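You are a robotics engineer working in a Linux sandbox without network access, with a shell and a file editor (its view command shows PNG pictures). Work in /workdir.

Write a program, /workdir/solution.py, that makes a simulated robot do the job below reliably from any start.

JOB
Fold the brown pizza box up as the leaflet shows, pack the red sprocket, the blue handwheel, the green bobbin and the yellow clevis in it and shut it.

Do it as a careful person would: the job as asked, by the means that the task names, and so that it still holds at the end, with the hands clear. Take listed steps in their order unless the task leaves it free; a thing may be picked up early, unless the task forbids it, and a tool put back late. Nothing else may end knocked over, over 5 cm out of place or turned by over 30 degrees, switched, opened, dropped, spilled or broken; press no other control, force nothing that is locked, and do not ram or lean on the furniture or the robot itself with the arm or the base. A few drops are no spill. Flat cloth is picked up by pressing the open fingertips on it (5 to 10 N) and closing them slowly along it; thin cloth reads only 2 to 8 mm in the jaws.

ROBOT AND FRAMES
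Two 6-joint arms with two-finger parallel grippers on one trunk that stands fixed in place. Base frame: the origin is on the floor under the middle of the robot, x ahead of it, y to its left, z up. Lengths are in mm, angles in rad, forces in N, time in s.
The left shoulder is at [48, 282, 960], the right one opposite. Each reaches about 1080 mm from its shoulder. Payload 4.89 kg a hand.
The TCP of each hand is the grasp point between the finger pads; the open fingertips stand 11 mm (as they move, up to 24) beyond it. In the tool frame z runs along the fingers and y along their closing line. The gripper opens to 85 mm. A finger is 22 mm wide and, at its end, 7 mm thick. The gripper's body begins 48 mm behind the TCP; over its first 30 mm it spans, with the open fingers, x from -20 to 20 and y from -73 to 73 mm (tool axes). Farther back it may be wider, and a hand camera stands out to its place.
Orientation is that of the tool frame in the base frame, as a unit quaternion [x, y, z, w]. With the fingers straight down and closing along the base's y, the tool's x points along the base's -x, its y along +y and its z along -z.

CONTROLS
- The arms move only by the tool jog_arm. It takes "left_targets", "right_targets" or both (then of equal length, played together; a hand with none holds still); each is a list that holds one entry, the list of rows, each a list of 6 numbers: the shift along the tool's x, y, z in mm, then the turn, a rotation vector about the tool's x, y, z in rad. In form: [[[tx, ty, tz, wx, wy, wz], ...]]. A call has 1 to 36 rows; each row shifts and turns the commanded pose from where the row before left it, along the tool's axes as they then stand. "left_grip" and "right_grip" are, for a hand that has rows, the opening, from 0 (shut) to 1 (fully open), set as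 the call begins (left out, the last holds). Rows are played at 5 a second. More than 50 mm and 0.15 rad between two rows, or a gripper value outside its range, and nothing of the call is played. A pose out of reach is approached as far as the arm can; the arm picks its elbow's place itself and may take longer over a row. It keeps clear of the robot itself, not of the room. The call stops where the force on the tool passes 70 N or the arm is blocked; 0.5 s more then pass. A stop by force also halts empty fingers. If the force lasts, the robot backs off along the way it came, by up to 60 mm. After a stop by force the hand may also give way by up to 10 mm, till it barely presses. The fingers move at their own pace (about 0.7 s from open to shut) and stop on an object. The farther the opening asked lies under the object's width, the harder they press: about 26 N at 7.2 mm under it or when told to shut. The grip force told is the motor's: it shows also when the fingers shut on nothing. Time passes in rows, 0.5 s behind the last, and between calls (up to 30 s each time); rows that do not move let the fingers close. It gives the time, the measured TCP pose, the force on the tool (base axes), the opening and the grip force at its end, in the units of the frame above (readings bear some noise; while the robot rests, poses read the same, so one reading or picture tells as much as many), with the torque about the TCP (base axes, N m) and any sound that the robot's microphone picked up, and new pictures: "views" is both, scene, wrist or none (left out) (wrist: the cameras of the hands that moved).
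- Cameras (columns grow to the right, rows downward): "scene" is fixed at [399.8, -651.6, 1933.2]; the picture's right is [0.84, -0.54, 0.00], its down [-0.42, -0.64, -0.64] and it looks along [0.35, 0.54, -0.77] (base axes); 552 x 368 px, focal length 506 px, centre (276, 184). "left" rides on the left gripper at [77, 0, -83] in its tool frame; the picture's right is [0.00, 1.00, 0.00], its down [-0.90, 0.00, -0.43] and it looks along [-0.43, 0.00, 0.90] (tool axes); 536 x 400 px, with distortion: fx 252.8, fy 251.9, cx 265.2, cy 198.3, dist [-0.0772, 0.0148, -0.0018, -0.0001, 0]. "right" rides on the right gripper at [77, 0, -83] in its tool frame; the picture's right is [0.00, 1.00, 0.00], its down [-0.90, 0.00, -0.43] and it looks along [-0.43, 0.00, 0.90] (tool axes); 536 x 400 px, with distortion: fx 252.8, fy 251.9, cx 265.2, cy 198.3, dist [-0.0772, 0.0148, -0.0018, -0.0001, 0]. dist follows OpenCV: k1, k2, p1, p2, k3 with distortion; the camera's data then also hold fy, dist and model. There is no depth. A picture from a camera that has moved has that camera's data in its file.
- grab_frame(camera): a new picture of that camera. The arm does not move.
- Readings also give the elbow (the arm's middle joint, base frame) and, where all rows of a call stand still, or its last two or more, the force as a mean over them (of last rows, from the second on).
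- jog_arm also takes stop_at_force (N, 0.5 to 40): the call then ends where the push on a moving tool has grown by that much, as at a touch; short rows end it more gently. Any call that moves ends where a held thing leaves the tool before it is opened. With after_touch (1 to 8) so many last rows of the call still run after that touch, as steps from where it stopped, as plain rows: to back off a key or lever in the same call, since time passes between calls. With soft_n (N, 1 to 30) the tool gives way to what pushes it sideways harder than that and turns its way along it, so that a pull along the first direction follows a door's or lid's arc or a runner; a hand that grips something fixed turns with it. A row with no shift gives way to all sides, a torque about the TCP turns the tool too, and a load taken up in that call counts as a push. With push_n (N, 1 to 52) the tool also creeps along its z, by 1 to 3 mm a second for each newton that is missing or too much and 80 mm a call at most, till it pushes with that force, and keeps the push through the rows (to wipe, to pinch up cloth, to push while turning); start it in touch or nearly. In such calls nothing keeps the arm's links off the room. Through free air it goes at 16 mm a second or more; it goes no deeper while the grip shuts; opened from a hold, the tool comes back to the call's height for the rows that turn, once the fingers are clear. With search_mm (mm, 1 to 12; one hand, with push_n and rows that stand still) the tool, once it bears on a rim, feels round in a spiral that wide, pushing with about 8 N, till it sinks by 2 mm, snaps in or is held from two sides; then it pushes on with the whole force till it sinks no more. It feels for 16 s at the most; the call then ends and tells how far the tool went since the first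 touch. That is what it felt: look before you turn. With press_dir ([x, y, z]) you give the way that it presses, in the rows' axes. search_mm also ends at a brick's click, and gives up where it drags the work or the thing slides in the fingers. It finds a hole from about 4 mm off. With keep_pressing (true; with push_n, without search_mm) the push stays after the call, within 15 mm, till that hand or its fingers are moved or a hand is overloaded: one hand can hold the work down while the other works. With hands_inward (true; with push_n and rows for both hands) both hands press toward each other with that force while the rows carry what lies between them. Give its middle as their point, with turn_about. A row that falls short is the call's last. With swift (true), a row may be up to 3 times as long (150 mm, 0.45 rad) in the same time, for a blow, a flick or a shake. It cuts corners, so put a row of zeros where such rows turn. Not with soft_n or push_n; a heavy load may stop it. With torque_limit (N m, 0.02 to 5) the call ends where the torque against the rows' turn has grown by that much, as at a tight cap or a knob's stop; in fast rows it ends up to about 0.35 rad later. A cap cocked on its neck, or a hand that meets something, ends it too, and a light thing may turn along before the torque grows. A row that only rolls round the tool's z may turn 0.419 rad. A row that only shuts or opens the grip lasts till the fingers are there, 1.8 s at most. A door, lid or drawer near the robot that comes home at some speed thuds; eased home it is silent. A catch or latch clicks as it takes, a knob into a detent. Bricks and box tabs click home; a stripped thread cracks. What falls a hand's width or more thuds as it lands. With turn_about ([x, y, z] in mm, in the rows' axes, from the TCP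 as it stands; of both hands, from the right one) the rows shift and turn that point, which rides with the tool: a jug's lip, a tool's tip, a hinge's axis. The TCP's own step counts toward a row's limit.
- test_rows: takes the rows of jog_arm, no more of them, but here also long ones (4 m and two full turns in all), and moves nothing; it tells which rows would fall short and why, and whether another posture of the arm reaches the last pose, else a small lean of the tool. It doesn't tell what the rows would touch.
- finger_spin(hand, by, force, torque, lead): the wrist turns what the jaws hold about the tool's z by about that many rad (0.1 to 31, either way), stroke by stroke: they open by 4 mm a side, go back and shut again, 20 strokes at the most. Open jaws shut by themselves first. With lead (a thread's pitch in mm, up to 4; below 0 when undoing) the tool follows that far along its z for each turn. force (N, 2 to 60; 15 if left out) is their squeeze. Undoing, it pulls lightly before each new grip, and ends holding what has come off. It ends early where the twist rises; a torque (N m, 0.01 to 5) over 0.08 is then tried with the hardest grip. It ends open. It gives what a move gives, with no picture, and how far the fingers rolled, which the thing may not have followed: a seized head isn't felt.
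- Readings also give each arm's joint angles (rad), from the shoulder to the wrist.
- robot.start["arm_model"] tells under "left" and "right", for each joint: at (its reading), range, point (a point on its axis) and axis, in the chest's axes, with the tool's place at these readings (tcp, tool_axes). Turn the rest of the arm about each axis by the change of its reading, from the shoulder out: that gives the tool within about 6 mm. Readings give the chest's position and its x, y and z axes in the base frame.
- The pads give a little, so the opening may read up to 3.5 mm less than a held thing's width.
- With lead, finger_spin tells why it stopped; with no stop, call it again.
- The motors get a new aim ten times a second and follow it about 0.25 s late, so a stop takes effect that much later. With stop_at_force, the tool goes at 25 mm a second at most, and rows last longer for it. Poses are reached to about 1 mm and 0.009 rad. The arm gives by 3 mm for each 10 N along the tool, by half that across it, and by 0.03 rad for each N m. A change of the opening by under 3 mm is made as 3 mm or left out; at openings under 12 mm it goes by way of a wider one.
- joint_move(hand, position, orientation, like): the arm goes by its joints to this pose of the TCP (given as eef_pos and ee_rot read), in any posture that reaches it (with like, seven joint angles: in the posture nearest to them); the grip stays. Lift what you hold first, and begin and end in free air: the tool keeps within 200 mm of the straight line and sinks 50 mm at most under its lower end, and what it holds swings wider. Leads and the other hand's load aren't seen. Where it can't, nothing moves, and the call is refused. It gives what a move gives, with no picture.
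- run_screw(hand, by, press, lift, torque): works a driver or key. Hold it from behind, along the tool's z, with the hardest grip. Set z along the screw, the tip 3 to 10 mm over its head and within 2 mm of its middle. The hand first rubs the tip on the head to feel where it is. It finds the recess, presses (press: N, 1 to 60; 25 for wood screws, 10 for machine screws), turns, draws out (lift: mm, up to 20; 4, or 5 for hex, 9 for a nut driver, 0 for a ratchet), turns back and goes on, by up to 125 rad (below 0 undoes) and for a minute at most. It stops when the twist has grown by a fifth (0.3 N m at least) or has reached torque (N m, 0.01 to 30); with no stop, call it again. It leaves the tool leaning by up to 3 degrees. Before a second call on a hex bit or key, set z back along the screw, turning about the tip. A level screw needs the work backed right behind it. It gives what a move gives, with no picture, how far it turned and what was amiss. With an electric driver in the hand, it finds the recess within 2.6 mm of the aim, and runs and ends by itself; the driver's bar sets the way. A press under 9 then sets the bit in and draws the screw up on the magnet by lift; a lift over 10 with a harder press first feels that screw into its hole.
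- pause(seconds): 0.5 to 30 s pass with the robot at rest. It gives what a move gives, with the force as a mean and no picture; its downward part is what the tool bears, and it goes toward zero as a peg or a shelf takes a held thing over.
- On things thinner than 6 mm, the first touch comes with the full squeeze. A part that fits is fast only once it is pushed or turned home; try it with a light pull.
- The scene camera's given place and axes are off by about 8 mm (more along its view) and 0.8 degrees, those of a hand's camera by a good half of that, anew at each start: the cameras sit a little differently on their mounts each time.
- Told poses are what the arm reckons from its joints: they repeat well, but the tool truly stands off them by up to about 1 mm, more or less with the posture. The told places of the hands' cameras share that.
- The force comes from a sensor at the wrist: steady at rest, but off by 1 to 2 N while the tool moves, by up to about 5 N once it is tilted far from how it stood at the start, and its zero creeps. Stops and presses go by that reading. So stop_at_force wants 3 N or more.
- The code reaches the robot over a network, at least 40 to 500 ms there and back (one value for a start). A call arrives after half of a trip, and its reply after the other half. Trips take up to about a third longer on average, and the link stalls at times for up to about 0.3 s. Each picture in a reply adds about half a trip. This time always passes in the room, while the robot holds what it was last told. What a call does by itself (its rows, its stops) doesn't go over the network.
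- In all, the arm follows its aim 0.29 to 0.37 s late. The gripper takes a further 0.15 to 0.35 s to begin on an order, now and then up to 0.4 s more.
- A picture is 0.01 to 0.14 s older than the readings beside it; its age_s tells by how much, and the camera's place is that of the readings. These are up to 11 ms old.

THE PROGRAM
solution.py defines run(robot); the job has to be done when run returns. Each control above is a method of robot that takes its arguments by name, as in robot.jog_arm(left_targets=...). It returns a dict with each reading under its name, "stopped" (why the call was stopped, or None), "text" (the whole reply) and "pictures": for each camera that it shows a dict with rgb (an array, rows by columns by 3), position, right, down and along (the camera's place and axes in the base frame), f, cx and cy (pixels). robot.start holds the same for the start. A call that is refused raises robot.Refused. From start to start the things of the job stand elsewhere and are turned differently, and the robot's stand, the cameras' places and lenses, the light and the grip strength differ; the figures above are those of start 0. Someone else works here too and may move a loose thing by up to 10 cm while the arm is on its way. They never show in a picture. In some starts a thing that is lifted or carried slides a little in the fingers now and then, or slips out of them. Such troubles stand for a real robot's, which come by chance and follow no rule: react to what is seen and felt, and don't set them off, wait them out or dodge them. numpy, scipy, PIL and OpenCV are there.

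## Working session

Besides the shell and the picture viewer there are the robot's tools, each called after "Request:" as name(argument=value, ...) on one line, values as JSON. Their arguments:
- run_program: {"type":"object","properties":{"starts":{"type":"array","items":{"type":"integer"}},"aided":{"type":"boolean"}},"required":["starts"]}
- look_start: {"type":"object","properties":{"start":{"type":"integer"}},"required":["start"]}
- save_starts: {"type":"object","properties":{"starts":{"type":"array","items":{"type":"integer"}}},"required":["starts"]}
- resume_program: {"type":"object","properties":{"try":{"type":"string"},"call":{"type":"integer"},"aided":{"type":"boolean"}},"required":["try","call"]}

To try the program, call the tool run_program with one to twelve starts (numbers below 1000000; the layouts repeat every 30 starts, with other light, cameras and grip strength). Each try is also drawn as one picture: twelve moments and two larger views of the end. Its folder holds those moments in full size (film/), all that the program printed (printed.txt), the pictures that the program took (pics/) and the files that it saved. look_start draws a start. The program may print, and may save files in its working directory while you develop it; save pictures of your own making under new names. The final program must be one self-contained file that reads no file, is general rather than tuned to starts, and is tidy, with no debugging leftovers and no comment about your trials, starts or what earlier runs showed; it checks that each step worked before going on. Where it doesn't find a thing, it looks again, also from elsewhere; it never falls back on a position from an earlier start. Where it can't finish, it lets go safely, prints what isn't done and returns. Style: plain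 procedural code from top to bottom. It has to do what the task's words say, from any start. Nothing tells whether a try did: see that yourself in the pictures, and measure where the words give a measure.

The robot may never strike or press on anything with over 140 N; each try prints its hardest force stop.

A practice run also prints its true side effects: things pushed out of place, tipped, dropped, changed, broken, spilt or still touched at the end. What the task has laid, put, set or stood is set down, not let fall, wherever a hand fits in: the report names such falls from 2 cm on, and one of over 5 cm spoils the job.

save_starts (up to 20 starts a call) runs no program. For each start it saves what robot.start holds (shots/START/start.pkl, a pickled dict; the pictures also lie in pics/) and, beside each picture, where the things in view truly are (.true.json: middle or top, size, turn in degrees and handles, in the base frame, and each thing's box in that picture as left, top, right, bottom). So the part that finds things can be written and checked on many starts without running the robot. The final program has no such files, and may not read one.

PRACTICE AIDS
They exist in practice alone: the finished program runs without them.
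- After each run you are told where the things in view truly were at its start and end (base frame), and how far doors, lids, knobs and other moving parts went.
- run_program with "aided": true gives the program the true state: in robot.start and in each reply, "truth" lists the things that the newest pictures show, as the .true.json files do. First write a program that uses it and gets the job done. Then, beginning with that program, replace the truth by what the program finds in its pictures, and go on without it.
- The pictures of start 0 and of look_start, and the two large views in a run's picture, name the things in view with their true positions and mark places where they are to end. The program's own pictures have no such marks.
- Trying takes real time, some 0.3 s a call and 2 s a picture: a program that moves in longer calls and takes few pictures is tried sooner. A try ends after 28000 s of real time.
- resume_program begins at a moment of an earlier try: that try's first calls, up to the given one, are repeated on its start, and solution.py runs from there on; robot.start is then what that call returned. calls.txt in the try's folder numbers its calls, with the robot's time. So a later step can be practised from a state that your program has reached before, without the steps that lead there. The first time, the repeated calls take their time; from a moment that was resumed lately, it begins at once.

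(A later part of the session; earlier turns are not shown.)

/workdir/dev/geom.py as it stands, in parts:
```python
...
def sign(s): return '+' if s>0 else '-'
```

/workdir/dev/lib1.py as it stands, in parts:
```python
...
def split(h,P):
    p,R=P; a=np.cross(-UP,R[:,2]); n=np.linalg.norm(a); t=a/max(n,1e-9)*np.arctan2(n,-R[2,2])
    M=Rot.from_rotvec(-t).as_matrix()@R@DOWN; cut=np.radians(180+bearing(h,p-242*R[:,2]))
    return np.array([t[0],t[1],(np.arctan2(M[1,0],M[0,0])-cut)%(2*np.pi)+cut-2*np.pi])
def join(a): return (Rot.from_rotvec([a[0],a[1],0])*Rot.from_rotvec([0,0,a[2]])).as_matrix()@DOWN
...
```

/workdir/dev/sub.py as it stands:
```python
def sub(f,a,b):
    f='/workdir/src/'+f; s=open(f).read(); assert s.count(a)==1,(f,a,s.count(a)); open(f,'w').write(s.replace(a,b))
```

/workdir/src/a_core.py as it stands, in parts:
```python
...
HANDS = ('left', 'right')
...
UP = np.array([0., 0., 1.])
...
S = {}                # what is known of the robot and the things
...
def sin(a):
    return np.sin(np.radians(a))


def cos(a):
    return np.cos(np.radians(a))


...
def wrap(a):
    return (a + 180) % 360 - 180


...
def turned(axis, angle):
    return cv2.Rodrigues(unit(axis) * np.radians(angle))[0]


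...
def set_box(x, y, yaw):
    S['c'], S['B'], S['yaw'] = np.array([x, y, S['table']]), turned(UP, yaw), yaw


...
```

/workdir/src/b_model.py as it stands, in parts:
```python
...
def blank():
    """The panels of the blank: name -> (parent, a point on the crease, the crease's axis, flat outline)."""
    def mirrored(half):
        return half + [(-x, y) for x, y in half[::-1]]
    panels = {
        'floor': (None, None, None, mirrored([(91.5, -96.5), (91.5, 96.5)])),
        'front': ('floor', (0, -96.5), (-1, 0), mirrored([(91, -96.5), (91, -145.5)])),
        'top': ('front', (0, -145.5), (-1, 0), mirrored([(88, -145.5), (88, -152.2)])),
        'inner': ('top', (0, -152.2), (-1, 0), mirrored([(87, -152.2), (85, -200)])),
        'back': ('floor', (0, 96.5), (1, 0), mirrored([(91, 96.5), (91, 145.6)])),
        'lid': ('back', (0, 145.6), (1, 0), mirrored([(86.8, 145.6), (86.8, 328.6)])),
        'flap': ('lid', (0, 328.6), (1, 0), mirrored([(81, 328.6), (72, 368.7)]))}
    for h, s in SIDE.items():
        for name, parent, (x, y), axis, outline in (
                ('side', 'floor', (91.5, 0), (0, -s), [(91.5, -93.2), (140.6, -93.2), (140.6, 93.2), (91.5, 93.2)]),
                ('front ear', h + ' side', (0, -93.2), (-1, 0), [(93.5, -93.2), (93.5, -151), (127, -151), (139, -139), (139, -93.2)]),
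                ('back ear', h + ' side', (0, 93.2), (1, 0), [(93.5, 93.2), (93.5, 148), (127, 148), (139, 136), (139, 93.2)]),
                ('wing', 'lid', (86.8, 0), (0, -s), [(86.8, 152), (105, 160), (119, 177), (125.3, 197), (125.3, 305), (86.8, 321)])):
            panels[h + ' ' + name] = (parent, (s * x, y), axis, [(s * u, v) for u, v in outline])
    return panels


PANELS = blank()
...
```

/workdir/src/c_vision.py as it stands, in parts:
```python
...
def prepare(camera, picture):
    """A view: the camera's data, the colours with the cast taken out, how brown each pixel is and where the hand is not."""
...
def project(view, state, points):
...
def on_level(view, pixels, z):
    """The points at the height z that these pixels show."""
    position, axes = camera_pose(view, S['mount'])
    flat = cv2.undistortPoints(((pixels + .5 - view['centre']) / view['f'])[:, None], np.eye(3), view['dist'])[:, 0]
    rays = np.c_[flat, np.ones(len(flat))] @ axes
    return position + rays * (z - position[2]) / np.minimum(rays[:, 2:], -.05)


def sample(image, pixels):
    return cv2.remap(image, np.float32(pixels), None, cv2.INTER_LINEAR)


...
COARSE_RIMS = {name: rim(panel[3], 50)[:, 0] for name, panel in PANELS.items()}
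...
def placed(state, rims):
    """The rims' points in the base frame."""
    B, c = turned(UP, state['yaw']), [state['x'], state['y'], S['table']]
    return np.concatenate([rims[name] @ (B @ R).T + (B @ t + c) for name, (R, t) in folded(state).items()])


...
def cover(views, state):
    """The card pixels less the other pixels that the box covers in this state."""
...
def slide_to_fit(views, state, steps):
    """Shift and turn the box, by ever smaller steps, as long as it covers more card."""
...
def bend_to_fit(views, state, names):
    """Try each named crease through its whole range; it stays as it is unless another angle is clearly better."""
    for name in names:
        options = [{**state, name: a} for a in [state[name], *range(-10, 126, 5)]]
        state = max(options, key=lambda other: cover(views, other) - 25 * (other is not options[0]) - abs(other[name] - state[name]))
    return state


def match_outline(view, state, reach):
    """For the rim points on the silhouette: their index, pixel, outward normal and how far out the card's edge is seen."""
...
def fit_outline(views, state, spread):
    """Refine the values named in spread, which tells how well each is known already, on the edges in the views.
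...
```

View /tmp/a.png

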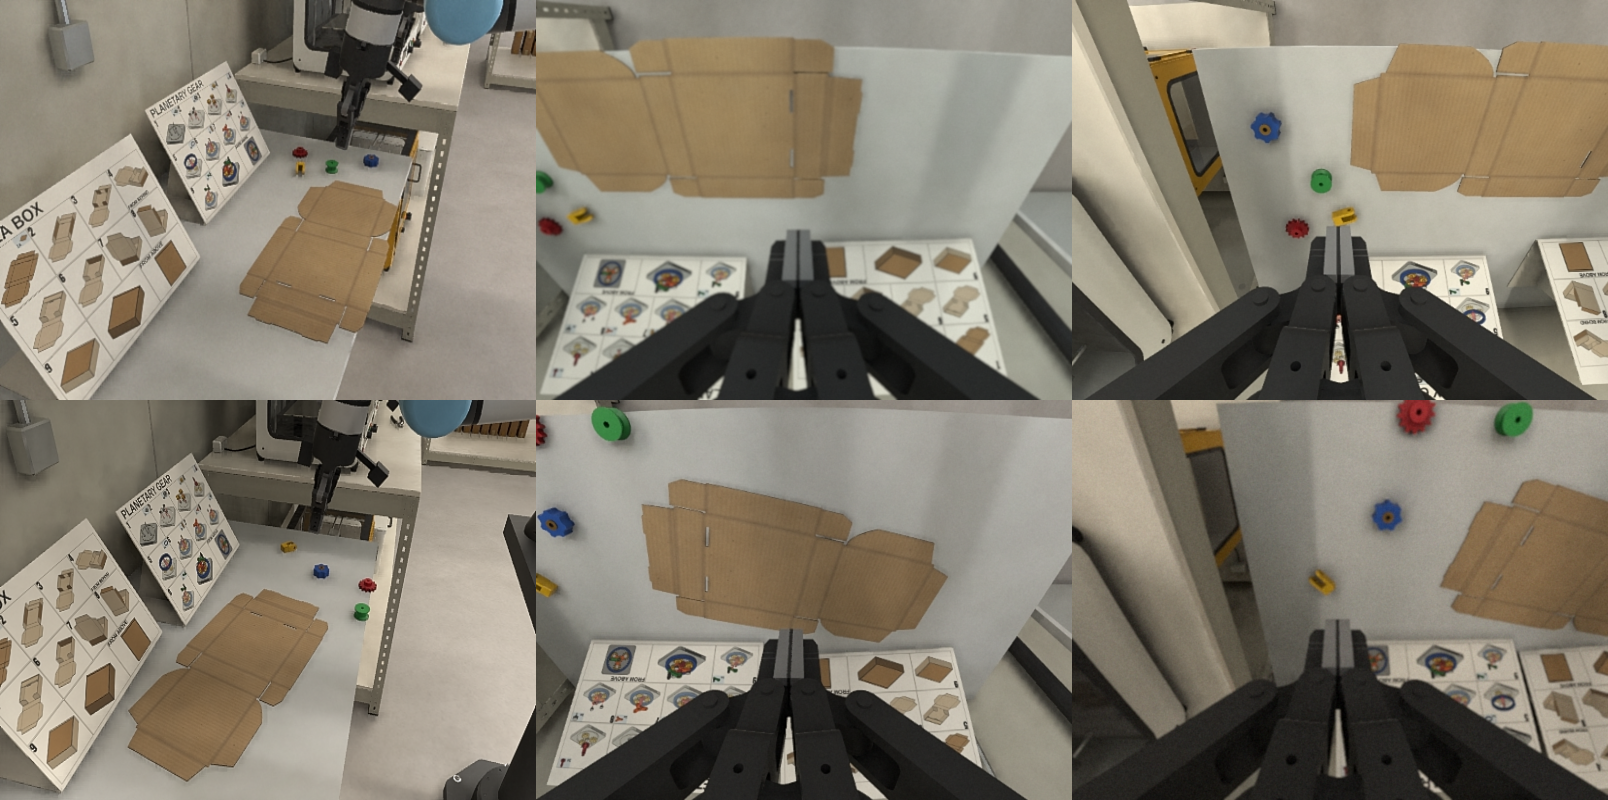

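```bash
cd /workdir; cat > dev/vt.py <<'P'
"""vision test helpers"""
import pickle,glob,sys,time,numpy as np,cv2
np.set_printoptions(precision=1,suppress=True,linewidth=200)
G={}; exec(''.join(open(f).read() for f in sorted(glob.glob('/workdir/src/[a-g]_*.py'))),G); globals().update(G); S.update(table=740.,mount={})
def load(run): return [pickle.load(open(f,'rb')) for f in sorted(glob.glob(f'/workdir/runs/{run}/look*.pkl'))]
def views_of(d): return [prepare(p['name'],p) for p in d['pics']]
PIV={'front wall':(0,-96.5),'back wall':(0,96.5),'left side':(-91.5,0),'right side':(91.5,0),'brown pizza box':(0,0)}
def true_state(d):
    T=d['truth']; b=T['brown pizza box']; yaw=b['yaw']; x,y=b['centre'][:2]
    st={**{n:0. for n in PANELS if n!='floor'},**d['fold'],'x':x,'y':y,'yaw':yaw}
    # refine from all centres on the middle line and the pivots
    A=[];B=[]
    for n in d['seen']:
        t=T[n]
        if n in PIV: A.append(PIV[n]); B.append(t.get('pivot',t['centre'])[:2])
    def res(p):
        R=turned(UP,p[2])[:2,:2]; r=[((np.array(B)-p[:2])@R-A).ravel()] if A else []
        r.append([((np.array(T[n]['centre'][:2])-p[:2])@R)[0] for n in d['seen'] if n in('lid','lid flap','inner wall','wall top','front wall','back wall')])
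        r.append([p[2]-yaw,.1*(p[0]-x),.1*(p[1]-y)]); return np.concatenate(r)
    from scipy.optimize import least_squares
    p=least_squares(res,[x,y,yaw]).x; st.update(x=p[0],y=p[1],yaw=p[2])
    return st
def draw(view,state,file=None,sc=2):
    im=cv2.resize(np.uint8(np.clip(view['rgb'],0,255))[:,:,::-1],None,fx=sc,fy=sc,interpolation=cv2.INTER_CUBIC)
    idx,px,n,out=match_outline(view,state,4)
    for p,o in zip(px,out): cv2.circle(im,tuple(np.int32((p+.5)*sc*8)),8,(0,255,0) if abs(o)<.6 else (0,0,255) if o>50 else (255,0,0) if o>0 else (255,0,255),-1,cv2.LINE_AA,3)
    if file: cv2.imwrite(file,im)
    return im
MOUNT={(h,i):5 if i<3 else .5 for h in HANDS for i in range(6)}
RUNS=['035_start1','035_start11','035_start5','036_start4']
P
cat > /tmp/t1.py <<'P'
exec(open('/workdir/dev/vt.py').read())
import collections
acc=collections.defaultdict(list)
names=np.concatenate([[n]*len(r) for n,r in FINE_RIMS.items()]); flat=np.concatenate(list(FINE_RIMS.values()))
mounts={}
for run in RUNS:
    L=load(run); k=[i for i,d in enumerate(L) if d['tag']=='calib']
    D=dict(L[k[0]-1]); D['seen']=sorted(set(sum([L[i]['seen'] for i in [k[0]-1]+k],[]))); D['truth']=L[k[-1]]['truth']; D['fold']=L[k[-1]]['fold']
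    t=true_state(D); V=[v for i in [k[0]-1]+k for v in views_of(L[i])]
    st={**t,**{m:0. for m in MOUNT}}
    for _ in range(2): st,q=fit_outline(V,{**st},MOUNT)
    print(run,[round(t[n],1) for n in('x','y','yaw','back','lid')],round(q,2),np.round([st[m] for m in MOUNT],2).tolist()); mounts[run]={m:st[m] for m in MOUNT}
    for v in V:
        idx,px,n,out=match_outline(v,st,5)
        P=placed(st,FINE_RIMS)[idx]; al=P[:,1]-P[:,0]; nb=np.cross(al,UP); dp=((project(v,st,P[:,0]+nb)-px)*n).sum(1)
        for i,o,g in zip(idx,out,np.abs(dp)):
            if o<50 and g>.3: acc[i].append(o/g)
pickle.dump(mounts,open('/tmp/mounts.pkl','wb'))
im=np.full((1250,1300,3),255,np.uint8)
def px(p): return (int(650+p[0]*2),int(780-p[1]*2))
for n,p in PANELS.items(): cv2.polylines(im,[np.int32([px(q) for q in p[3]])],True,(200,200,200))
for i,o in acc.items():
    if len(o)>=2:
        a,b=flat[i]; d=(b-a)[:2]; nrm=np.array([d[1],-d[0]]); c=np.mean(PANELS[names[i]][3],0); nrm*=np.sign(nrm@(a[:2]-c))
        cv2.line(im,px(a),px(a[:2]+nrm*np.median(o)*10),(255,0,0) if a[2] else (0,0,255),1)
cv2.imwrite('/tmp/a.png',im[:,300:1000])
P
python3 /tmp/t1.py
```

```text
035_start1 [np.float64(750.1), np.float64(172.1), np.float64(90.1), -1.7, -2.6] 0.88 [-2.34, -4.52, 1.21, 0.48, -0.57, -0.1, -0.42, -1.77, 1.88, 0.15, -0.16, 0.15]
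035_start11 [np.float64(701.9), np.float64(274.7), np.float64(89.8), -1.5, -2.5] 0.87 [3.72, -3.82, -0.61, 0.49, -0.46, 0.2, 0.13, 0.83, 3.76, 0.59, -0.15, 0.25]
035_start5 [np.float64(700.8), np.float64(173.9), np.float64(90.0), -1.6, -3.0] 0.86 [0.95, -4.78, 6.82, 0.53, 0.12, -0.12, 2.19, -4.43, -9.1, -0.01, 0.17, 0.38]
036_start4 [np.float64(802.4), np.float64(171.0), np.float64(91.0), -1.5, -6.0] 0.87 [-1.82, 0.83, 5.67, 0.44, -0.3, 0.32, -0.07, -2.36, 1.48, 0.05, -0.25, 0.16]
```

View /tmp/a.png

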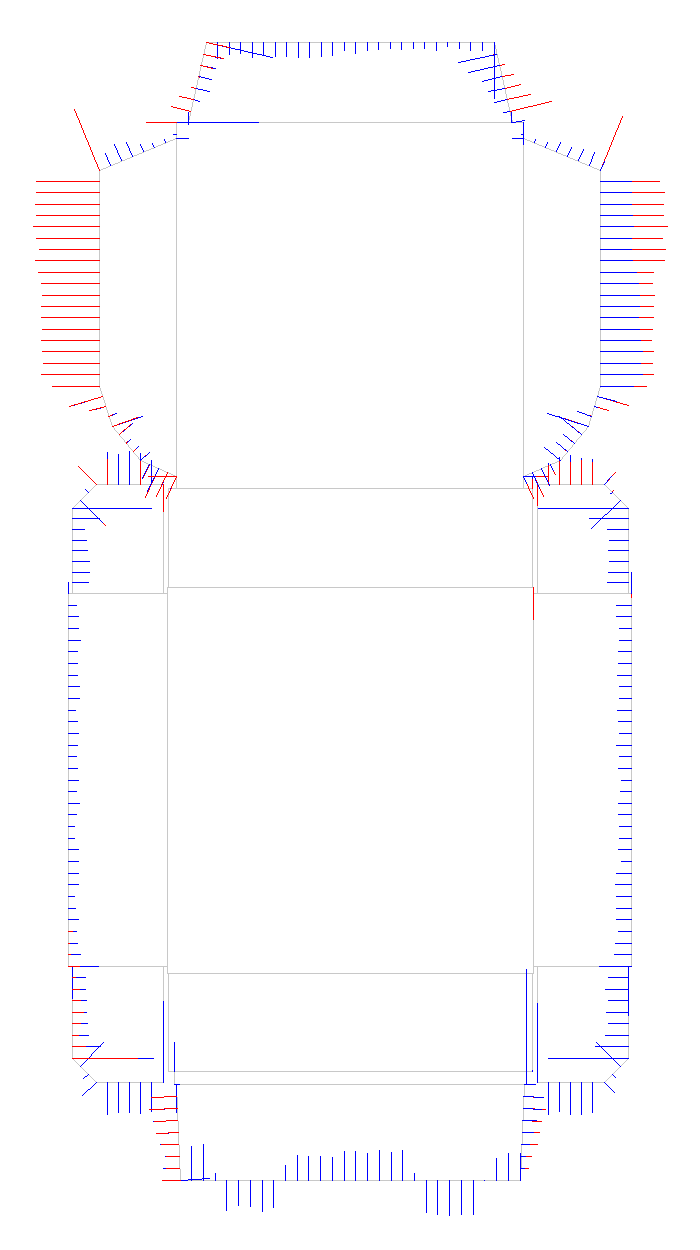

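```bash
cd /workdir; python3 - <<'P'
import sys; sys.path.insert(0,'dev')
from sub import sub
sub('b_model.py',"mirrored([(87, -152.2), (85, -200)])","mirrored([(88.2, -152.2), (85.6, -200)])")
sub('b_model.py',"mirrored([(81, 328.6), (72, 368.7)])","mirrored([(82, 328.6), (70, 368.2)])")
sub('b_model.py',"[(91.5, -93.2), (140.6, -93.2), (140.6, 93.2), (91.5, 93.2)]","[(91.5, -93.2), (140.1, -93.2), (140.1, 93.2), (91.5, 93.2)]")
sub('b_model.py',"[(93.5, -93.2), (93.5, -151), (127, -151), (139, -139), (139, -93.2)]","[(93.5, -93.2), (93.5, -152.5), (127, -152.5), (138.2, -139.5), (138.2, -93.2)]")
sub('b_model.py',"[(93.5, 93.2), (93.5, 148), (127, 148), (139, 136), (139, 93.2)]","[(93.5, 93.2), (93.5, 149.5), (127, 149.5), (138.2, 136.5), (138.2, 93.2)]")
sub('b_model.py',"[(86.8, 152), (105, 160), (119, 177), (125.3, 197), (125.3, 305), (86.8, 321)]","[(86.8, 150.5), (104, 160), (119, 178), (128.3, 200), (128.3, 305), (86.8, 321)]")
P
python3 /tmp/t1.py
```

```text
035_start1 [np.float64(750.1), np.float64(172.1), np.float64(90.1), -1.7, -2.6] 0.97 [-1.43, -3.14, 0.9, 0.32, -0.45, -0.07, -0.55, -0.53, 1.72, 0.02, -0.19, 0.15]
035_start11 [np.float64(701.9), np.float64(274.7), np.float64(89.8), -1.5, -2.5] 0.98 [4.01, -2.69, -0.94, 0.36, -0.42, 0.14, 0.31, 2.83, 3.62, 0.35, -0.13, 0.23]
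035_start5 [np.float64(700.8), np.float64(173.9), np.float64(90.0), -1.6, -3.0] 0.96 [1.32, -3.77, 6.59, 0.43, 0.16, -0.12, 2.47, -2.84, -9.11, -0.19, 0.19, 0.34]
036_start4 [np.float64(802.4), np.float64(171.0), np.float64(91.0), -1.5, -6.0] 0.97 [-1.64, 2.01, 5.41, 0.3, -0.27, 0.35, -0.13, -1.14, 1.14, -0.08, -0.26, 0.15]
```

View /tmp/a.png

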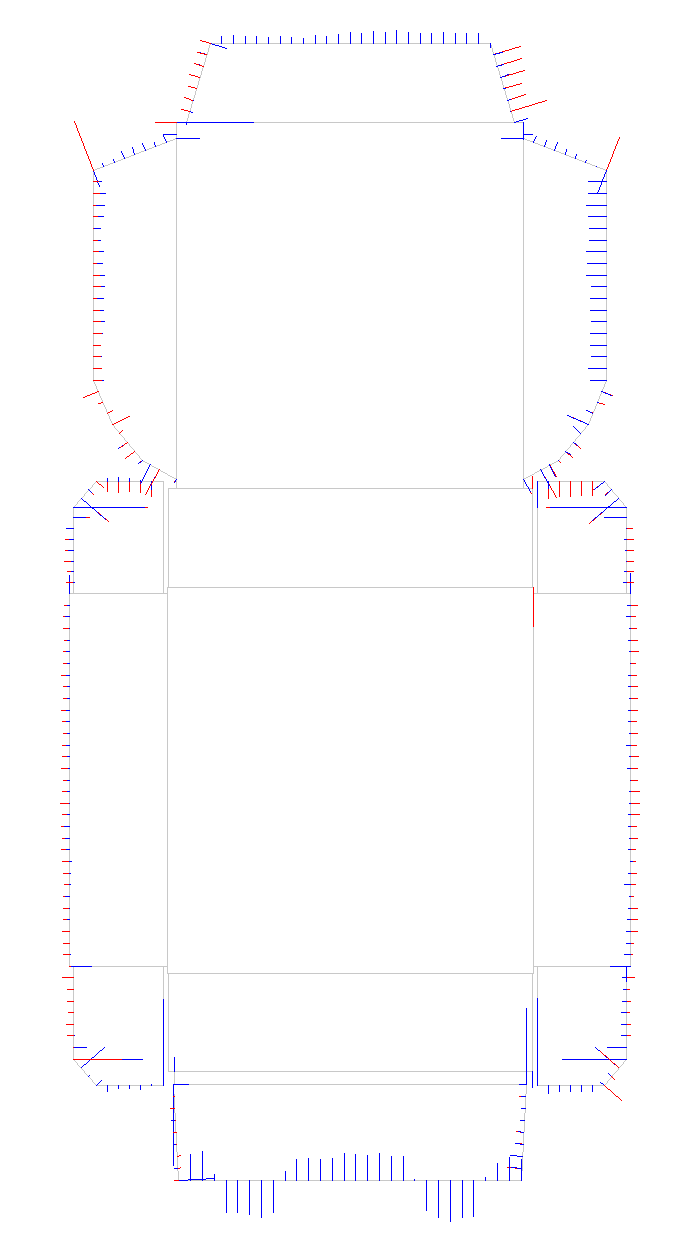

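```bash
cd /workdir; python3 - <<'P'
import sys; sys.path.insert(0,'dev')
from sub import sub
sub('b_model.py',"(70, 368.2)","(71, 368.6)")
sub('b_model.py',"(93.5, 149.5), (127, 149.5)","(93.5, 149), (127, 149)")
sub('b_model.py',"(128.3, 200), (128.3, 305)","(127.7, 200), (127.7, 305)")
P
cat >> dev/vt.py <<'P'
def calib_set(run):
    L=load(run); k=[i for i,d in enumerate(L) if d['tag']=='calib']
    D=dict(L[k[0]-1]); D['seen']=sorted(set(sum([L[i]['seen'] for i in [k[0]-1]+k],[]))); D['truth']=L[k[-1]]['truth']; D['fold']=L[k[-1]]['fold']
    return L,true_state(D),[v for i in [k[0]-1]+k for v in views_of(L[i])],k[-1]
P
cat > /tmp/t2.py <<'P'
exec(open('/workdir/dev/vt.py').read())
for run in RUNS:
    L,t,V,k=calib_set(run)
    for sig in ((3,.3),(5,.5),(2.5,.2)):
        M={(h,i):sig[i>2] for h in HANDS for i in range(6)}
        st={**t,**{m:0. for m in MOUNT},'x':t['x']+2,'yaw':t['yaw']+.5,'back':0,'lid':0}
        for _ in range(1): st,q=fit_outline(V,{**st},{'x':30,'y':30,'yaw':10,'back':3,'lid':5,**M})
        print(run,sig,np.round([st[n]-t[n] for n in('x','y','yaw','back','lid')],2).tolist(),round(q,2),np.round([st[m] for m in MOUNT],2).tolist())
P
python3 /tmp/t2.py
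```

```text
035_start1 (3, 0.3) [0.0, -0.06, -0.36, 1.01, -1.05] 0.97 [0.72, -2.27, 0.75, 0.21, -0.18, -0.32, 0.95, 0.9, 1.69, -0.14, 0.02, -0.18]
035_start1 (5, 0.5) [-0.03, -0.26, -0.55, 1.01, -1.05] 0.98 [1.36, -2.27, 0.74, 0.21, -0.07, -0.48, 1.54, 0.96, 1.73, -0.14, 0.12, -0.35]
035_start1 (2.5, 0.2) [0.02, 0.01, -0.28, 1.03, -1.06] 0.97 [0.49, -2.05, 0.74, 0.18, -0.21, -0.24, 0.69, 0.9, 1.66, -0.14, -0.02, -0.11]
035_start11 (3, 0.3) [-0.14, -0.53, 0.08, 0.82, -0.88] 0.98 [2.94, -1.23, -1.07, 0.21, -0.49, 0.21, -1.14, 3.42, 3.22, 0.25, -0.27, 0.24]
035_start11 (5, 0.5) [-0.1, -0.42, 0.2, 0.77, -0.83] 0.98 [2.44, -1.31, -1.07, 0.22, -0.57, 0.31, -1.59, 3.39, 3.21, 0.24, -0.34, 0.34]
035_start11 (2.5, 0.2) [-0.2, -0.63, -0.05, 0.9, -0.96] 0.98 [3.48, -1.07, -1.11, 0.19, -0.41, 0.11, -0.69, 3.55, 3.21, 0.24, -0.2, 0.13]
035_start5 (3, 0.3) [0.68, -0.31, 0.47, 0.76, -0.89] 0.98 [-1.86, -3.23, 6.78, 0.42, -0.21, 0.24, -0.97, -3.65, -9.12, -0.1, -0.19, 0.66]
035_start5 (5, 0.5) [0.77, -0.07, 0.74, 0.66, -0.78] 0.98 [-2.81, -3.42, 6.81, 0.44, -0.36, 0.46, -2.09, -3.74, -9.09, -0.08, -0.36, 0.89]
035_start5 (2.5, 0.2) [0.63, -0.47, 0.28, 0.79, -0.91] 0.98 [-1.09, -2.91, 6.75, 0.37, -0.1, 0.08, -0.27, -3.6, -9.14, -0.11, -0.09, 0.5]
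036_start4 (3, 0.3) [0.29, -0.75, -0.82, 1.33, -1.36] 0.97 [1.46, 3.12, 5.21, 0.19, 0.21, -0.29, 2.15, -0.38, 1.16, -0.12, 0.12, -0.58]
036_start4 (5, 0.5) [0.25, -0.97, -1.09, 1.32, -1.34] 0.97 [2.52, 3.1, 5.2, 0.19, 0.38, -0.51, 3.02, -0.43, 1.21, -0.1, 0.26, -0.81]
036_start4 (2.5, 0.2) [0.31, -0.61, -0.64, 1.33, -1.36] 0.97 [0.73, 3.16, 5.23, 0.19, 0.1, -0.14, 1.53, -0.4, 1.12, -0.12, 0.02, -0.43]
```

```bash
cd /workdir; python3 - <<'P'
import pickle,cv2,numpy as np,glob
ims=[]
for r in ['035_start1','035_start11','035_start5','036_start4']:
    row=[]
    for f in sorted(glob.glob(f'runs/{r}/look*.pkl')):
        d=pickle.load(open(f,'rb'))
        if d['tag'].startswith('part'): row.append(d['pics'][0]['rgb'][60:330,100:440,::-1])
    print(len(row)); ims.append(np.hstack(row[-4:]))
cv2.imwrite('/tmp/a.png',np.vstack(ims))
P
```

```text
4
4
4
5
```

View /tmp/a.png

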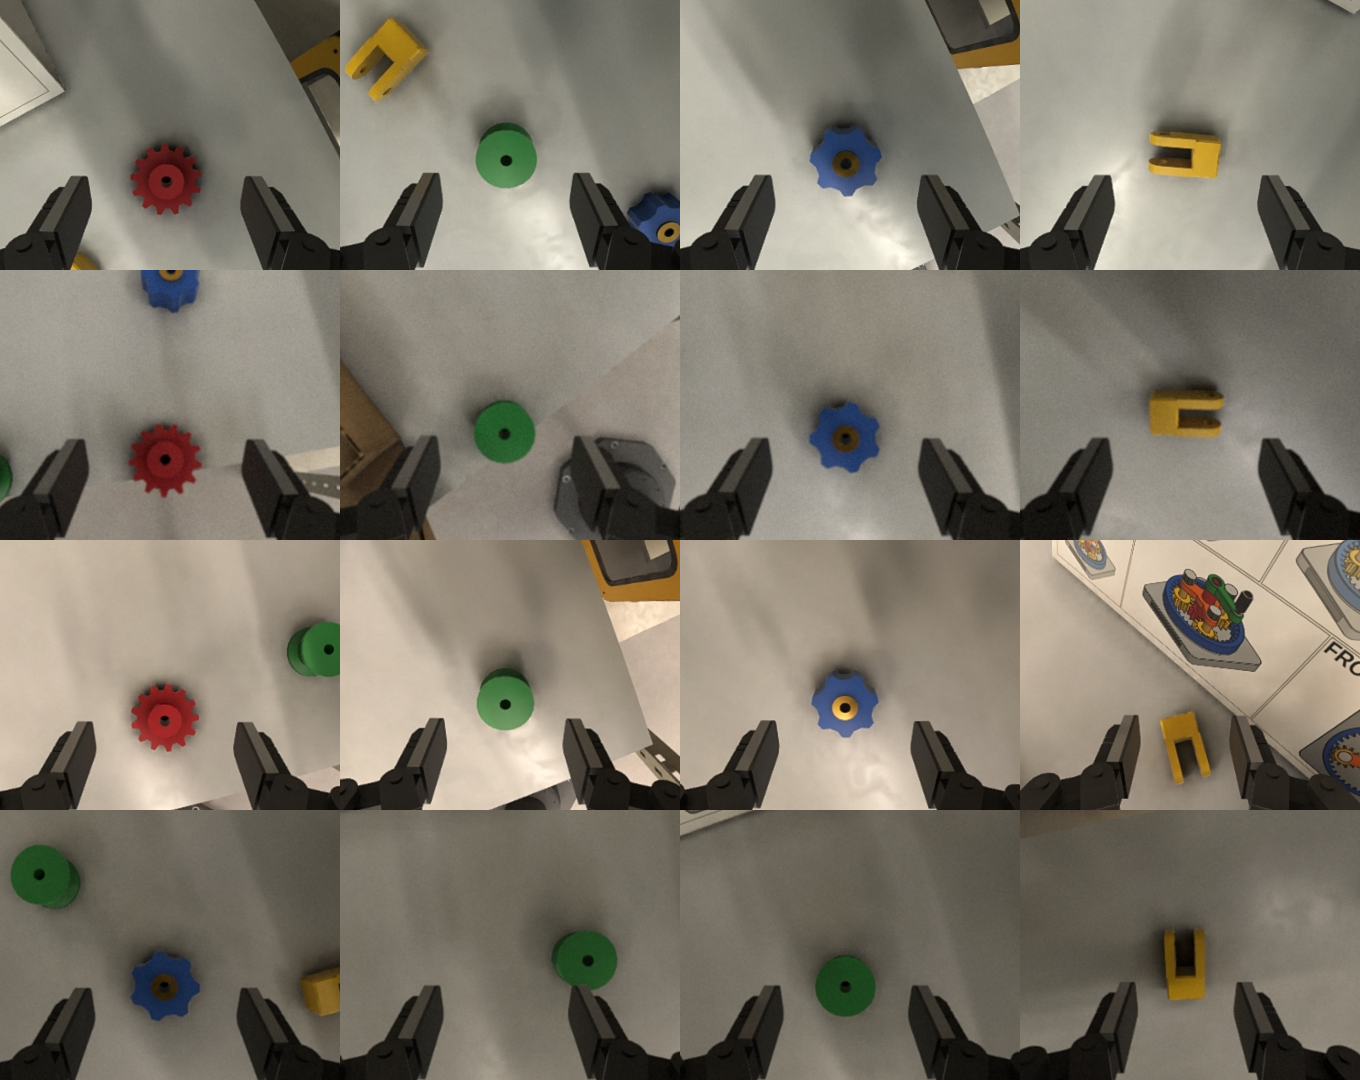

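```bash
cd /workdir; cat > /tmp/t3.py <<'P'
exec(open('/workdir/dev/vt.py').read())
import collections
mounts=pickle.load(open('/tmp/mounts.pkl','rb'))
acc=collections.defaultdict(list)
for run in RUNS+['034_start0']:
    S['mount']=mounts.get(run,{})
    for d in load(run):
        for v in views_of(d):
            if v['camera']=='scene': continue
            hsv=cv2.cvtColor(v['rgb'],cv2.COLOR_RGB2HSV)
            for n in ('red sprocket','blue handwheel','green bobbin','yellow clevis'):
                if n in d['seen']:
                    t=d['truth'][n]; P=np.array(t['centre'])+np.array([[13*cos(a),13*sin(a),6] for a in range(0,360,20)])
                    px=project(v,S['mount'],P)
                    if (px>5).all() and (px<[530,395]).all() and sample(v['free'],px[None]).all():
                        h=sample(hsv,px[None])[0]; h=h[np.argsort(h[:,1])[9:]]; h[:,0]=wrap(h[:,0]-100)+100; acc[n].append(np.median(h,0))
            m=(v['card']>.9)
            if m.sum()>5000: acc['card'].append(np.median(hsv[m],0)); acc['card hi'].append(np.percentile(hsv[m],99.5,axis=0))
np.set_printoptions(precision=2)
for n,a in acc.items(): print(n,len(a)); print(np.percentile(a,[2,10,50,90,98],axis=0).T)
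P
python3 /tmp/t3.py
```

```text
yellow clevis 61
[[ 32.55  33.44  44.27  44.81  45.19]
 [  0.4    0.41   0.81   0.83   0.87]
 [101.47 126.25 152.01 182.75 190.26]]
card 287
[[ 32.31  32.53  33.61  34.98  38.25]
 [  0.35   0.36   0.37   0.42   0.7 ]
 [ 81.05  96.05 131.8  167.54 176.84]]
card hi 287
[[ 34.38  35.4   36.89 358.22 358.56]
 [  0.42   0.45   0.56   0.77   0.83]
 [114.79 130.27 163.51 185.78 193.15]]
blue handwheel 42
[[ 32.1   32.65 220.63 221.41 221.78]
 [  0.4    0.41   0.67   0.71   0.72]
 [103.87 116.55 144.76 164.57 170.05]]
green bobbin 87
[[ 32.52  33.26 130.01 131.78 132.02]
 [  0.4    0.41   0.57   0.63   0.64]
 [ 80.55 104.81 130.81 160.2  173.52]]
red sprocket 79
[[ -2.76  -2.4   -1.37  33.73  35.28]
 [  0.4    0.42   0.8    0.85   0.86]
 [ 82.19  88.56 121.5  160.   172.88]]
```

```bash
cd /workdir; cat >> src/c_vision.py <<'P'


CREASES = [name for name in PANELS if name != 'floor']
SPREAD = {'x': 10, 'y': 10, 'yaw': 3, **{name: 2 for name in CREASES}}
MOUNT_SPREAD = {(h, i): 3 if i < 3 else .3 for h in HANDS for i in range(6)}


def guesses(views):
    """States to begin a fit from, the likeliest first: the box as expected, bent otherwise, and lying anywhere."""
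    expected = {**S['mount'], **S['fold'], 'x': S['c'][0], 'y': S['c'][1], 'yaw': S['yaw']}
    changed = [name for name in CREASES if S['fold'][name] != S['seen'][name]]
    yield bend_to_fit(views, slide_to_fit(views, expected, (4, 2)), changed)
    for state in (expected, {**expected, **S['seen']}):
        for steps in ((16, 8, 4), (4, 2)):
            state = bend_to_fit(views, slide_to_fit(views, state, steps), changed + CREASES)
        yield state
    yield anywhere(views, expected)


def anywhere(views, state):
    """The box put where the most card is seen, at the turn that fits best."""
    spots = np.concatenate([on_level(view, np.argwhere(view['card'][::4, ::4] > .9)[:, ::-1] * 4., S['table']) for view in views])
    spots = spots[(np.abs(spots[:, :2] - [800, 150]) < [350, 650]).all(1)]
    if len(spots) < 100:
        return state
    middle, options = np.median(spots, axis=0), []
    for yaw in range(0, 360, 30):
        x, y, _ = middle - placed({**state, 'x': 0, 'y': 0, 'yaw': yaw}, COARSE_RIMS).mean(0)
        options.append(slide_to_fit(views, {**state, 'x': x, 'y': y, 'yaw': yaw}, (32, 16, 8)))
    return slide_to_fit(views, max(options, key=lambda other: cover(views, other)), (4, 2))


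def see_box(views, spread):
    """Take over the state of the box that fits the views; returns whether there is one."""
    best, share = None, 0
    for guess in guesses(views):
        best, share = max((best, share), fit_outline(views, guess, spread), key=lambda fit: fit[1])
        if share > .85:
            break
    S['share'] = share
    if share < .6:
        return False
    set_box(best['x'], best['y'], best['yaw'])
    S['fold'] = {name: best[name] for name in CREASES}
    S['seen'] = dict(S['fold'])
    return best
P
cat > /tmp/t4.py <<'P'
exec(open('/workdir/dev/vt.py').read())
def short(k): return ''.join(w[0] for w in k.split()) if ' ' in k else k
for run in sys.argv[1:] or RUNS:
    L,t,V,k=calib_set(run)
    S['mount']=pickle.load(open('/tmp/mounts.pkl','rb'))[run]
    S['seen']={n:0. for n in CREASES}; S['fold']=dict(S['seen']); prev=L[0]
    set_box(*L[1]['box'])
    for i,d in enumerate(L):
        if d['tag'] in('calib','survey') or d['tag'].startswith('part'): continue
        S['fold'].update({n:d['guess'][n] for n in CREASES if d['guess'][n]!=prev['fold'].get(n,0)}); prev=d
        t0=time.time(); ok=see_box(views_of(d),SPREAD); t=true_state(d)
        print('%2d %-22s %.1fs q%.2f'%(i,d['tag'][:22],time.time()-t0,S['share']),np.array([S['c'][0]-t['x'],S['c'][1]-t['y'],wrap(S['yaw']-t['yaw'])]),' '.join('%s %.0f/%.0f'%(short(n),S['fold'][n],t[n]) for n in CREASES if abs(S['fold'][n]-t[n])>2.5))
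P
python3 /tmp/t4.py 035_start1 036_start4
```

```text
 1 first                  0.7s q0.97 [-0.4  0.4  0. ] 
 2 sliding the box        0.7s q0.93 [-0.3  0.   0.1] 
 3 sliding the box        0.7s q0.97 [-0.4  0.5  0.1] lw -3/0
 4 turning the blank      0.8s q0.97 [-0.2  0.1  0.1] 
 5 turning the blank      5.0s q0.97 [-0.4  0.6  0. ] 
 6 sliding the box        0.7s q0.97 [-0.7  0.2  0.1] 
11 lifting the sides      0.7s q0.97 [-0.5 -0.  -0.2] 
12 folding the left side  0.7s q0.98 [-0.4  0.  -0.1] 
13 folding the right side 0.7s q0.99 [-0.8 -0.  -0.1] 
14 folding the left back  0.8s q0.99 [-0.6 -0.2  0. ] ls 79/76
15 folding the right back 0.7s q0.97 [-0.7 -0.1 -0. ] rs 78/73
16 folding the left front 0.8s q0.98 [-0.6  0.1 -0. ] rs 76/73
17 folding the right fron 0.7s q0.99 [-0.7 -0.1  0. ] 
18 squaring the sides     0.8s q0.99 [-0.4  0.   0. ] 
19 raising the front wall 0.8s q0.92 [-0.7  0.1  0.1] 
20 bending the inner wall 0.8s q0.98 [-0.4  0.1 -0. ] rs 84/81
21 locking the front wall 1.0s q0.99 [-0.9  0.  -0.1] top 82/94 inner 97/86 rs 92/90
22 raising the back wall  0.7s q0.95 [-1.2 -0.2  0. ] top 81/94 inner 97/86 rw -4/-1
23 folding the left wing  0.8s q0.97 [-0.7 -0.  -0.1] top 81/93 inner 97/86 rw -4/-1
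24 folding the right wing 0.8s q0.97 [-1.3  0.1 -0.1] top 80/93 inner 97/86
25 folding the flap       0.8s q0.97 [-0.9 -0.  -0.3] top 80/93 inner 97/86 rs 92/90
27 packing the red sprock 0.8s q0.97 [-0.9 -0.2 -0.3] top 79/93 inner 97/86
29 packing the green bobb 0.7s q0.98 [-0.7  0.1 -0.3] top 79/93 inner 97/86
31 packing the blue handw 0.7s q0.97 [-0.8 -0.2 -0.3] top 79/93
33 packing the yellow cle 0.7s q0.98 [-0.9 -0.1 -0.3] top 78/93
34 lowering the lid       0.9s q0.98 [-0.  -0.   0.1] top 78/93 ls 87/90 lbe 86/90
35 tucking the flap in    0.7s q0.99 [ 0.9 -0.1 -0.1] top 78/93 ls 87/90 lbe 85/90 rs 92/90
36 pressing the lid home  0.8s q0.99 [ 1.4 -0.1  0. ] top 78/93 flap 91/95 lbe 83/90 rs 93/90
 0 resume                 5.9s q0.54 [-0.1  0.2  0.5] 
 1 turning the blank      0.8s q0.97 [0.2 0.4 0.1] 
 2 turning the blank      1.0s q0.98 [ 0.1  0.4 -0.1] lid -6/-0
 3 sliding the box        0.9s q0.98 [-0.4 -0.3 -0.1] 
 4 sliding the box        0.6s q0.98 [-0.9 -0.  -0. ] 
 9 lifting the left side  0.7s q0.98 [-0.8 -0.1 -0. ] 
10 folding the left side  0.8s q0.99 [-0.5 -0.3 -0. ] 
11 lifting the right side 0.8s q0.98 [-0.8 -0.  -0. ] 
12 folding the right side 0.7s q0.99 [-0.5 -0.  -0. ] 
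13 folding the left back  0.7s q0.99 [-0.5  0.1 -0. ] ls 79/75
14 folding the right back 0.7s q0.99 [-0.7  0.1  0. ] 
15 folding the left front 0.8s q0.99 [-0.7  0.2 -0.1] ls 74/80 lfe 88/85
16 folding the right fron 0.7s q0.97 [-0.7 -0.1 -0.1] ls 73/80 lfe 88/85 rs 74/81 rfe 89/86
17 squaring the sides     0.8s q0.99 [-0.6  0.3 -0. ] ls 85/82
18 raising the front wall 0.8s q0.92 [-0.5 -0.2  0. ] lbe 85/82
19 bending the inner wall 0.8s q0.98 [-0.7 -0.  -0.2] lbe 85/82
20 locking the front wall 1.0s q0.99 [-0.7  0.  -0.1] top 81/93 inner 97/86 ls 86/90 lbe 85/82
21 raising the back wall  0.7s q0.96 [-1.   0.  -0.1] top 81/93 inner 97/86 flap -3/0 ls 86/89 lw -1/2
22 folding the left wing  0.8s q0.97 [-0.8 -0.2  0.1] top 80/93 inner 97/86 ls 86/89
23 folding the right wing 0.8s q0.97 [-1.   0.2 -0.1] top 80/92 inner 97/86 ls 87/90
24 folding the flap       0.8s q0.96 [-0.6 -0.1 -0.2] top 79/92 inner 97/86
26 packing the red sprock 0.7s q0.97 [-1.2 -0.1 -0.1] top 79/92 inner 97/87
28 packing the blue handw 0.7s q0.98 [-0.9  0.1 -0.1] top 78/92
31 packing the green bobb 0.6s q0.97 [-0.9  0.1 -0.1] top 78/92
33 packing the yellow cle 0.6s q0.97 [-0.9  0.  -0.1] top 78/92
34 lowering the lid       0.8s q0.98 [0.3 0.1 0.4] top 78/92 ls 87/90
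35 tucking the flap in    0.7s q0.99 [ 0.8 -0.1  0.2] top 78/92 flap 126/96 ls 86/89
36 pressing the lid home  0.6s q0.99 [ 1.  -0.1  0.2] top 77/92 flap 91/96
```

```bash
cd /workdir; cat > /tmp/t5.py <<'P'
exec(open('/workdir/dev/vt.py').read())
def short(k): return ''.join(w[0] for w in k.split()) if ' ' in k else k
for run in sys.argv[1:] or RUNS:
    L,t,V,k=calib_set(run)
    S['mount']=pickle.load(open('/tmp/mounts.pkl','rb'))[run]
    L=[d for d in L[k-4:] if not(d['tag'] in('calib','survey') or d['tag'].startswith('pa'))]
    for a,b in zip(L,L[1:]):
        for kind,(pics,exp) in (('no effect',(a,b)),('unexpected',(b,a))):
            ta,te=true_state(a),true_state(exp); S['seen']={n:ta[n] for n in CREASES}
            S['fold']={n:te[n] if abs(te[n]-ta[n])>4 else ta[n] for n in CREASES}; set_box(ta['x']+2,ta['y']-2,ta['yaw'])
            t0=time.time(); ok=see_box(views_of(pics),SPREAD); t=true_state(pics)
            print('%-22s %-10s %.1fs q%.2f'%(b['tag'][:22],kind,time.time()-t0,S['share']),np.array([S['c'][0]-t['x'],S['c'][1]-t['y'],wrap(S['yaw']-t['yaw'])]),' '.join('%s %.0f/%.0f'%(short(n),S['fold'][n],t[n]) for n in CREASES if abs(S['fold'][n]-t[n])>5))
P
python3 /tmp/t5.py 035_start11
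```

```text
lifting the sides      no effect  0.7s q0.97 [-0.2 -0.3 -0.1] 
lifting the sides      unexpected 1.6s q0.97 [-0.1 -0.5 -0.1] 
folding the left side  no effect  0.6s q0.98 [-0.1 -0.4 -0.1] 
folding the left side  unexpected 1.6s q0.99 [ 0.4 -0.7 -0.1] 
folding the right side no effect  0.6s q0.99 [ 0.3 -0.7 -0.1] 
folding the right side unexpected 1.7s q0.98 [ 0.4 -0.6 -0.1] 
folding the left back  no effect  0.6s q0.99 [ 0.4 -0.6 -0.1] lbe 84/-1
folding the left back  unexpected 0.6s q0.97 [-0.1 -0.1  0.1] lbe 2/84
folding the right back no effect  0.6s q0.99 [-0.  -0.1  0.1] 
folding the right back unexpected 0.5s q0.97 [ 0.  -0.4  0. ] rbe 2/84
folding the left front no effect  0.6s q0.99 [ 0.2 -0.4  0.1] 
folding the left front unexpected 0.6s q0.96 [ 0.  -0.4  0. ] lfe 3/84
folding the right fron no effect  0.6s q0.99 [ 0.1 -0.4  0.1] 
folding the right fron unexpected 0.6s q0.96 [ 0.1 -0.4  0. ] rfe 4/84
squaring the sides     no effect  0.6s q0.99 [ 0.3 -0.4  0. ] 
squaring the sides     unexpected 0.6s q0.99 [ 0.1 -0.4  0. ] rs 75/82
raising the front wall no effect  0.6s q1.00 [ 0.2 -0.4  0. ] 
raising the front wall unexpected 1.6s q0.96 [ 0.2 -0.6 -0.1] 
bending the inner wall no effect  0.5s q0.95 [ 0.2 -0.6 -0. ] top -4/1 inner 14/1
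bending the inner wall unexpected 1.7s q0.86 [ 0.4 -0.6 -0. ] front 76/51 inner 2/44 lfe 17/84 rfe 16/84
locking the front wall no effect  0.7s q0.99 [ 0.4 -0.5 -0. ] top -18/2 inner 65/44
locking the front wall unexpected 1.7s q0.95 [ 0.8 -0.3 -0. ] front 96/89 top -10/94 inner 115/86 lfe 85/90
raising the back wall  no effect  3.0s q0.99 [ 0.6 -0.5 -0. ] 
raising the back wall  unexpected 1.7s q0.98 [-0.3 -0.2  0. ] flap 5/0
sliding the box        no effect  0.5s q0.98 [-0.4 -0.2  0. ] 
sliding the box        unexpected 0.6s q0.99 [-0.1 -0.2  0. ] 
folding the left wing  no effect  0.6s q0.99 [-0.2 -0.2  0. ] 
folding the left wing  unexpected 1.7s q0.98 [-0.7 -0.3  0.1] 
folding the right wing no effect  0.6s q0.98 [-0.6 -0.2  0.1] rw 5/0
folding the right wing unexpected 1.8s q0.97 [-1.1  0.2 -0. ] lw 97/68
folding the flap       no effect  0.6s q0.98 [-1.  0.  0.] 
folding the flap       unexpected 1.7s q0.96 [-0.1 -0.1 -0. ] top 17/93 lw 80/68
lowering the lid       no effect  3.7s q0.98 [-0.2 -0.1 -0. ] lw 102/68
lowering the lid       unexpected 4.2s q0.17 [-2.2 -4.1  0.2] back 33/90 lid -1/68 lbe 85/90 lw 68/88 rbe 85/90 rw 68/88
tucking the flap in    no effect  1.7s q0.97 [ 1.6  0.1 -0.1] ls 126/90
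tucking the flap in    unexpected 3.6s q0.88 [   1.    -0.3 -180. ] lid 61/81 flap 74/96
pressing the lid home  no effect  0.6s q0.97 [ 1.3 -0.2  0. ] 
pressing the lid home  unexpected 0.7s q0.89 [ 0.8 -0.7 -0.1] lid 85/90
```

```bash
cd /workdir; cat > /tmp/t6.py <<'P'
exec(open('/workdir/dev/vt.py').read())
run='035_start11'; L=load(run); S['mount']=pickle.load(open('/tmp/mounts.pkl','rb'))[run]
ims=[]
for tag in ('folding the right side','folding the left back ear'):
    d=[d for d in L if d['tag']==tag][0]; V=views_of(d); st={**S['mount'],**true_state(d)}
    print([(a,round(cover(V,{**st,'left back ear':a})-cover(V,st))) for a in range(-10,126,15)])
    ims.append(np.hstack([draw(v,st)[60:560,150:950] for v in V]))
cv2.imwrite('/tmp/a.png',np.vstack(ims))
P
python3 /tmp/t6.py
```

```text
[(-10, -150), (5, 34), (20, 17), (35, -7), (50, -54), (65, -56), (80, -56), (95, -56), (110, -56), (125, -56)]
[(-10, -397), (5, -243), (20, -207), (35, -130), (50, -43), (65, 0), (80, 0), (95, 0), (110, 0), (125, 0)]
```

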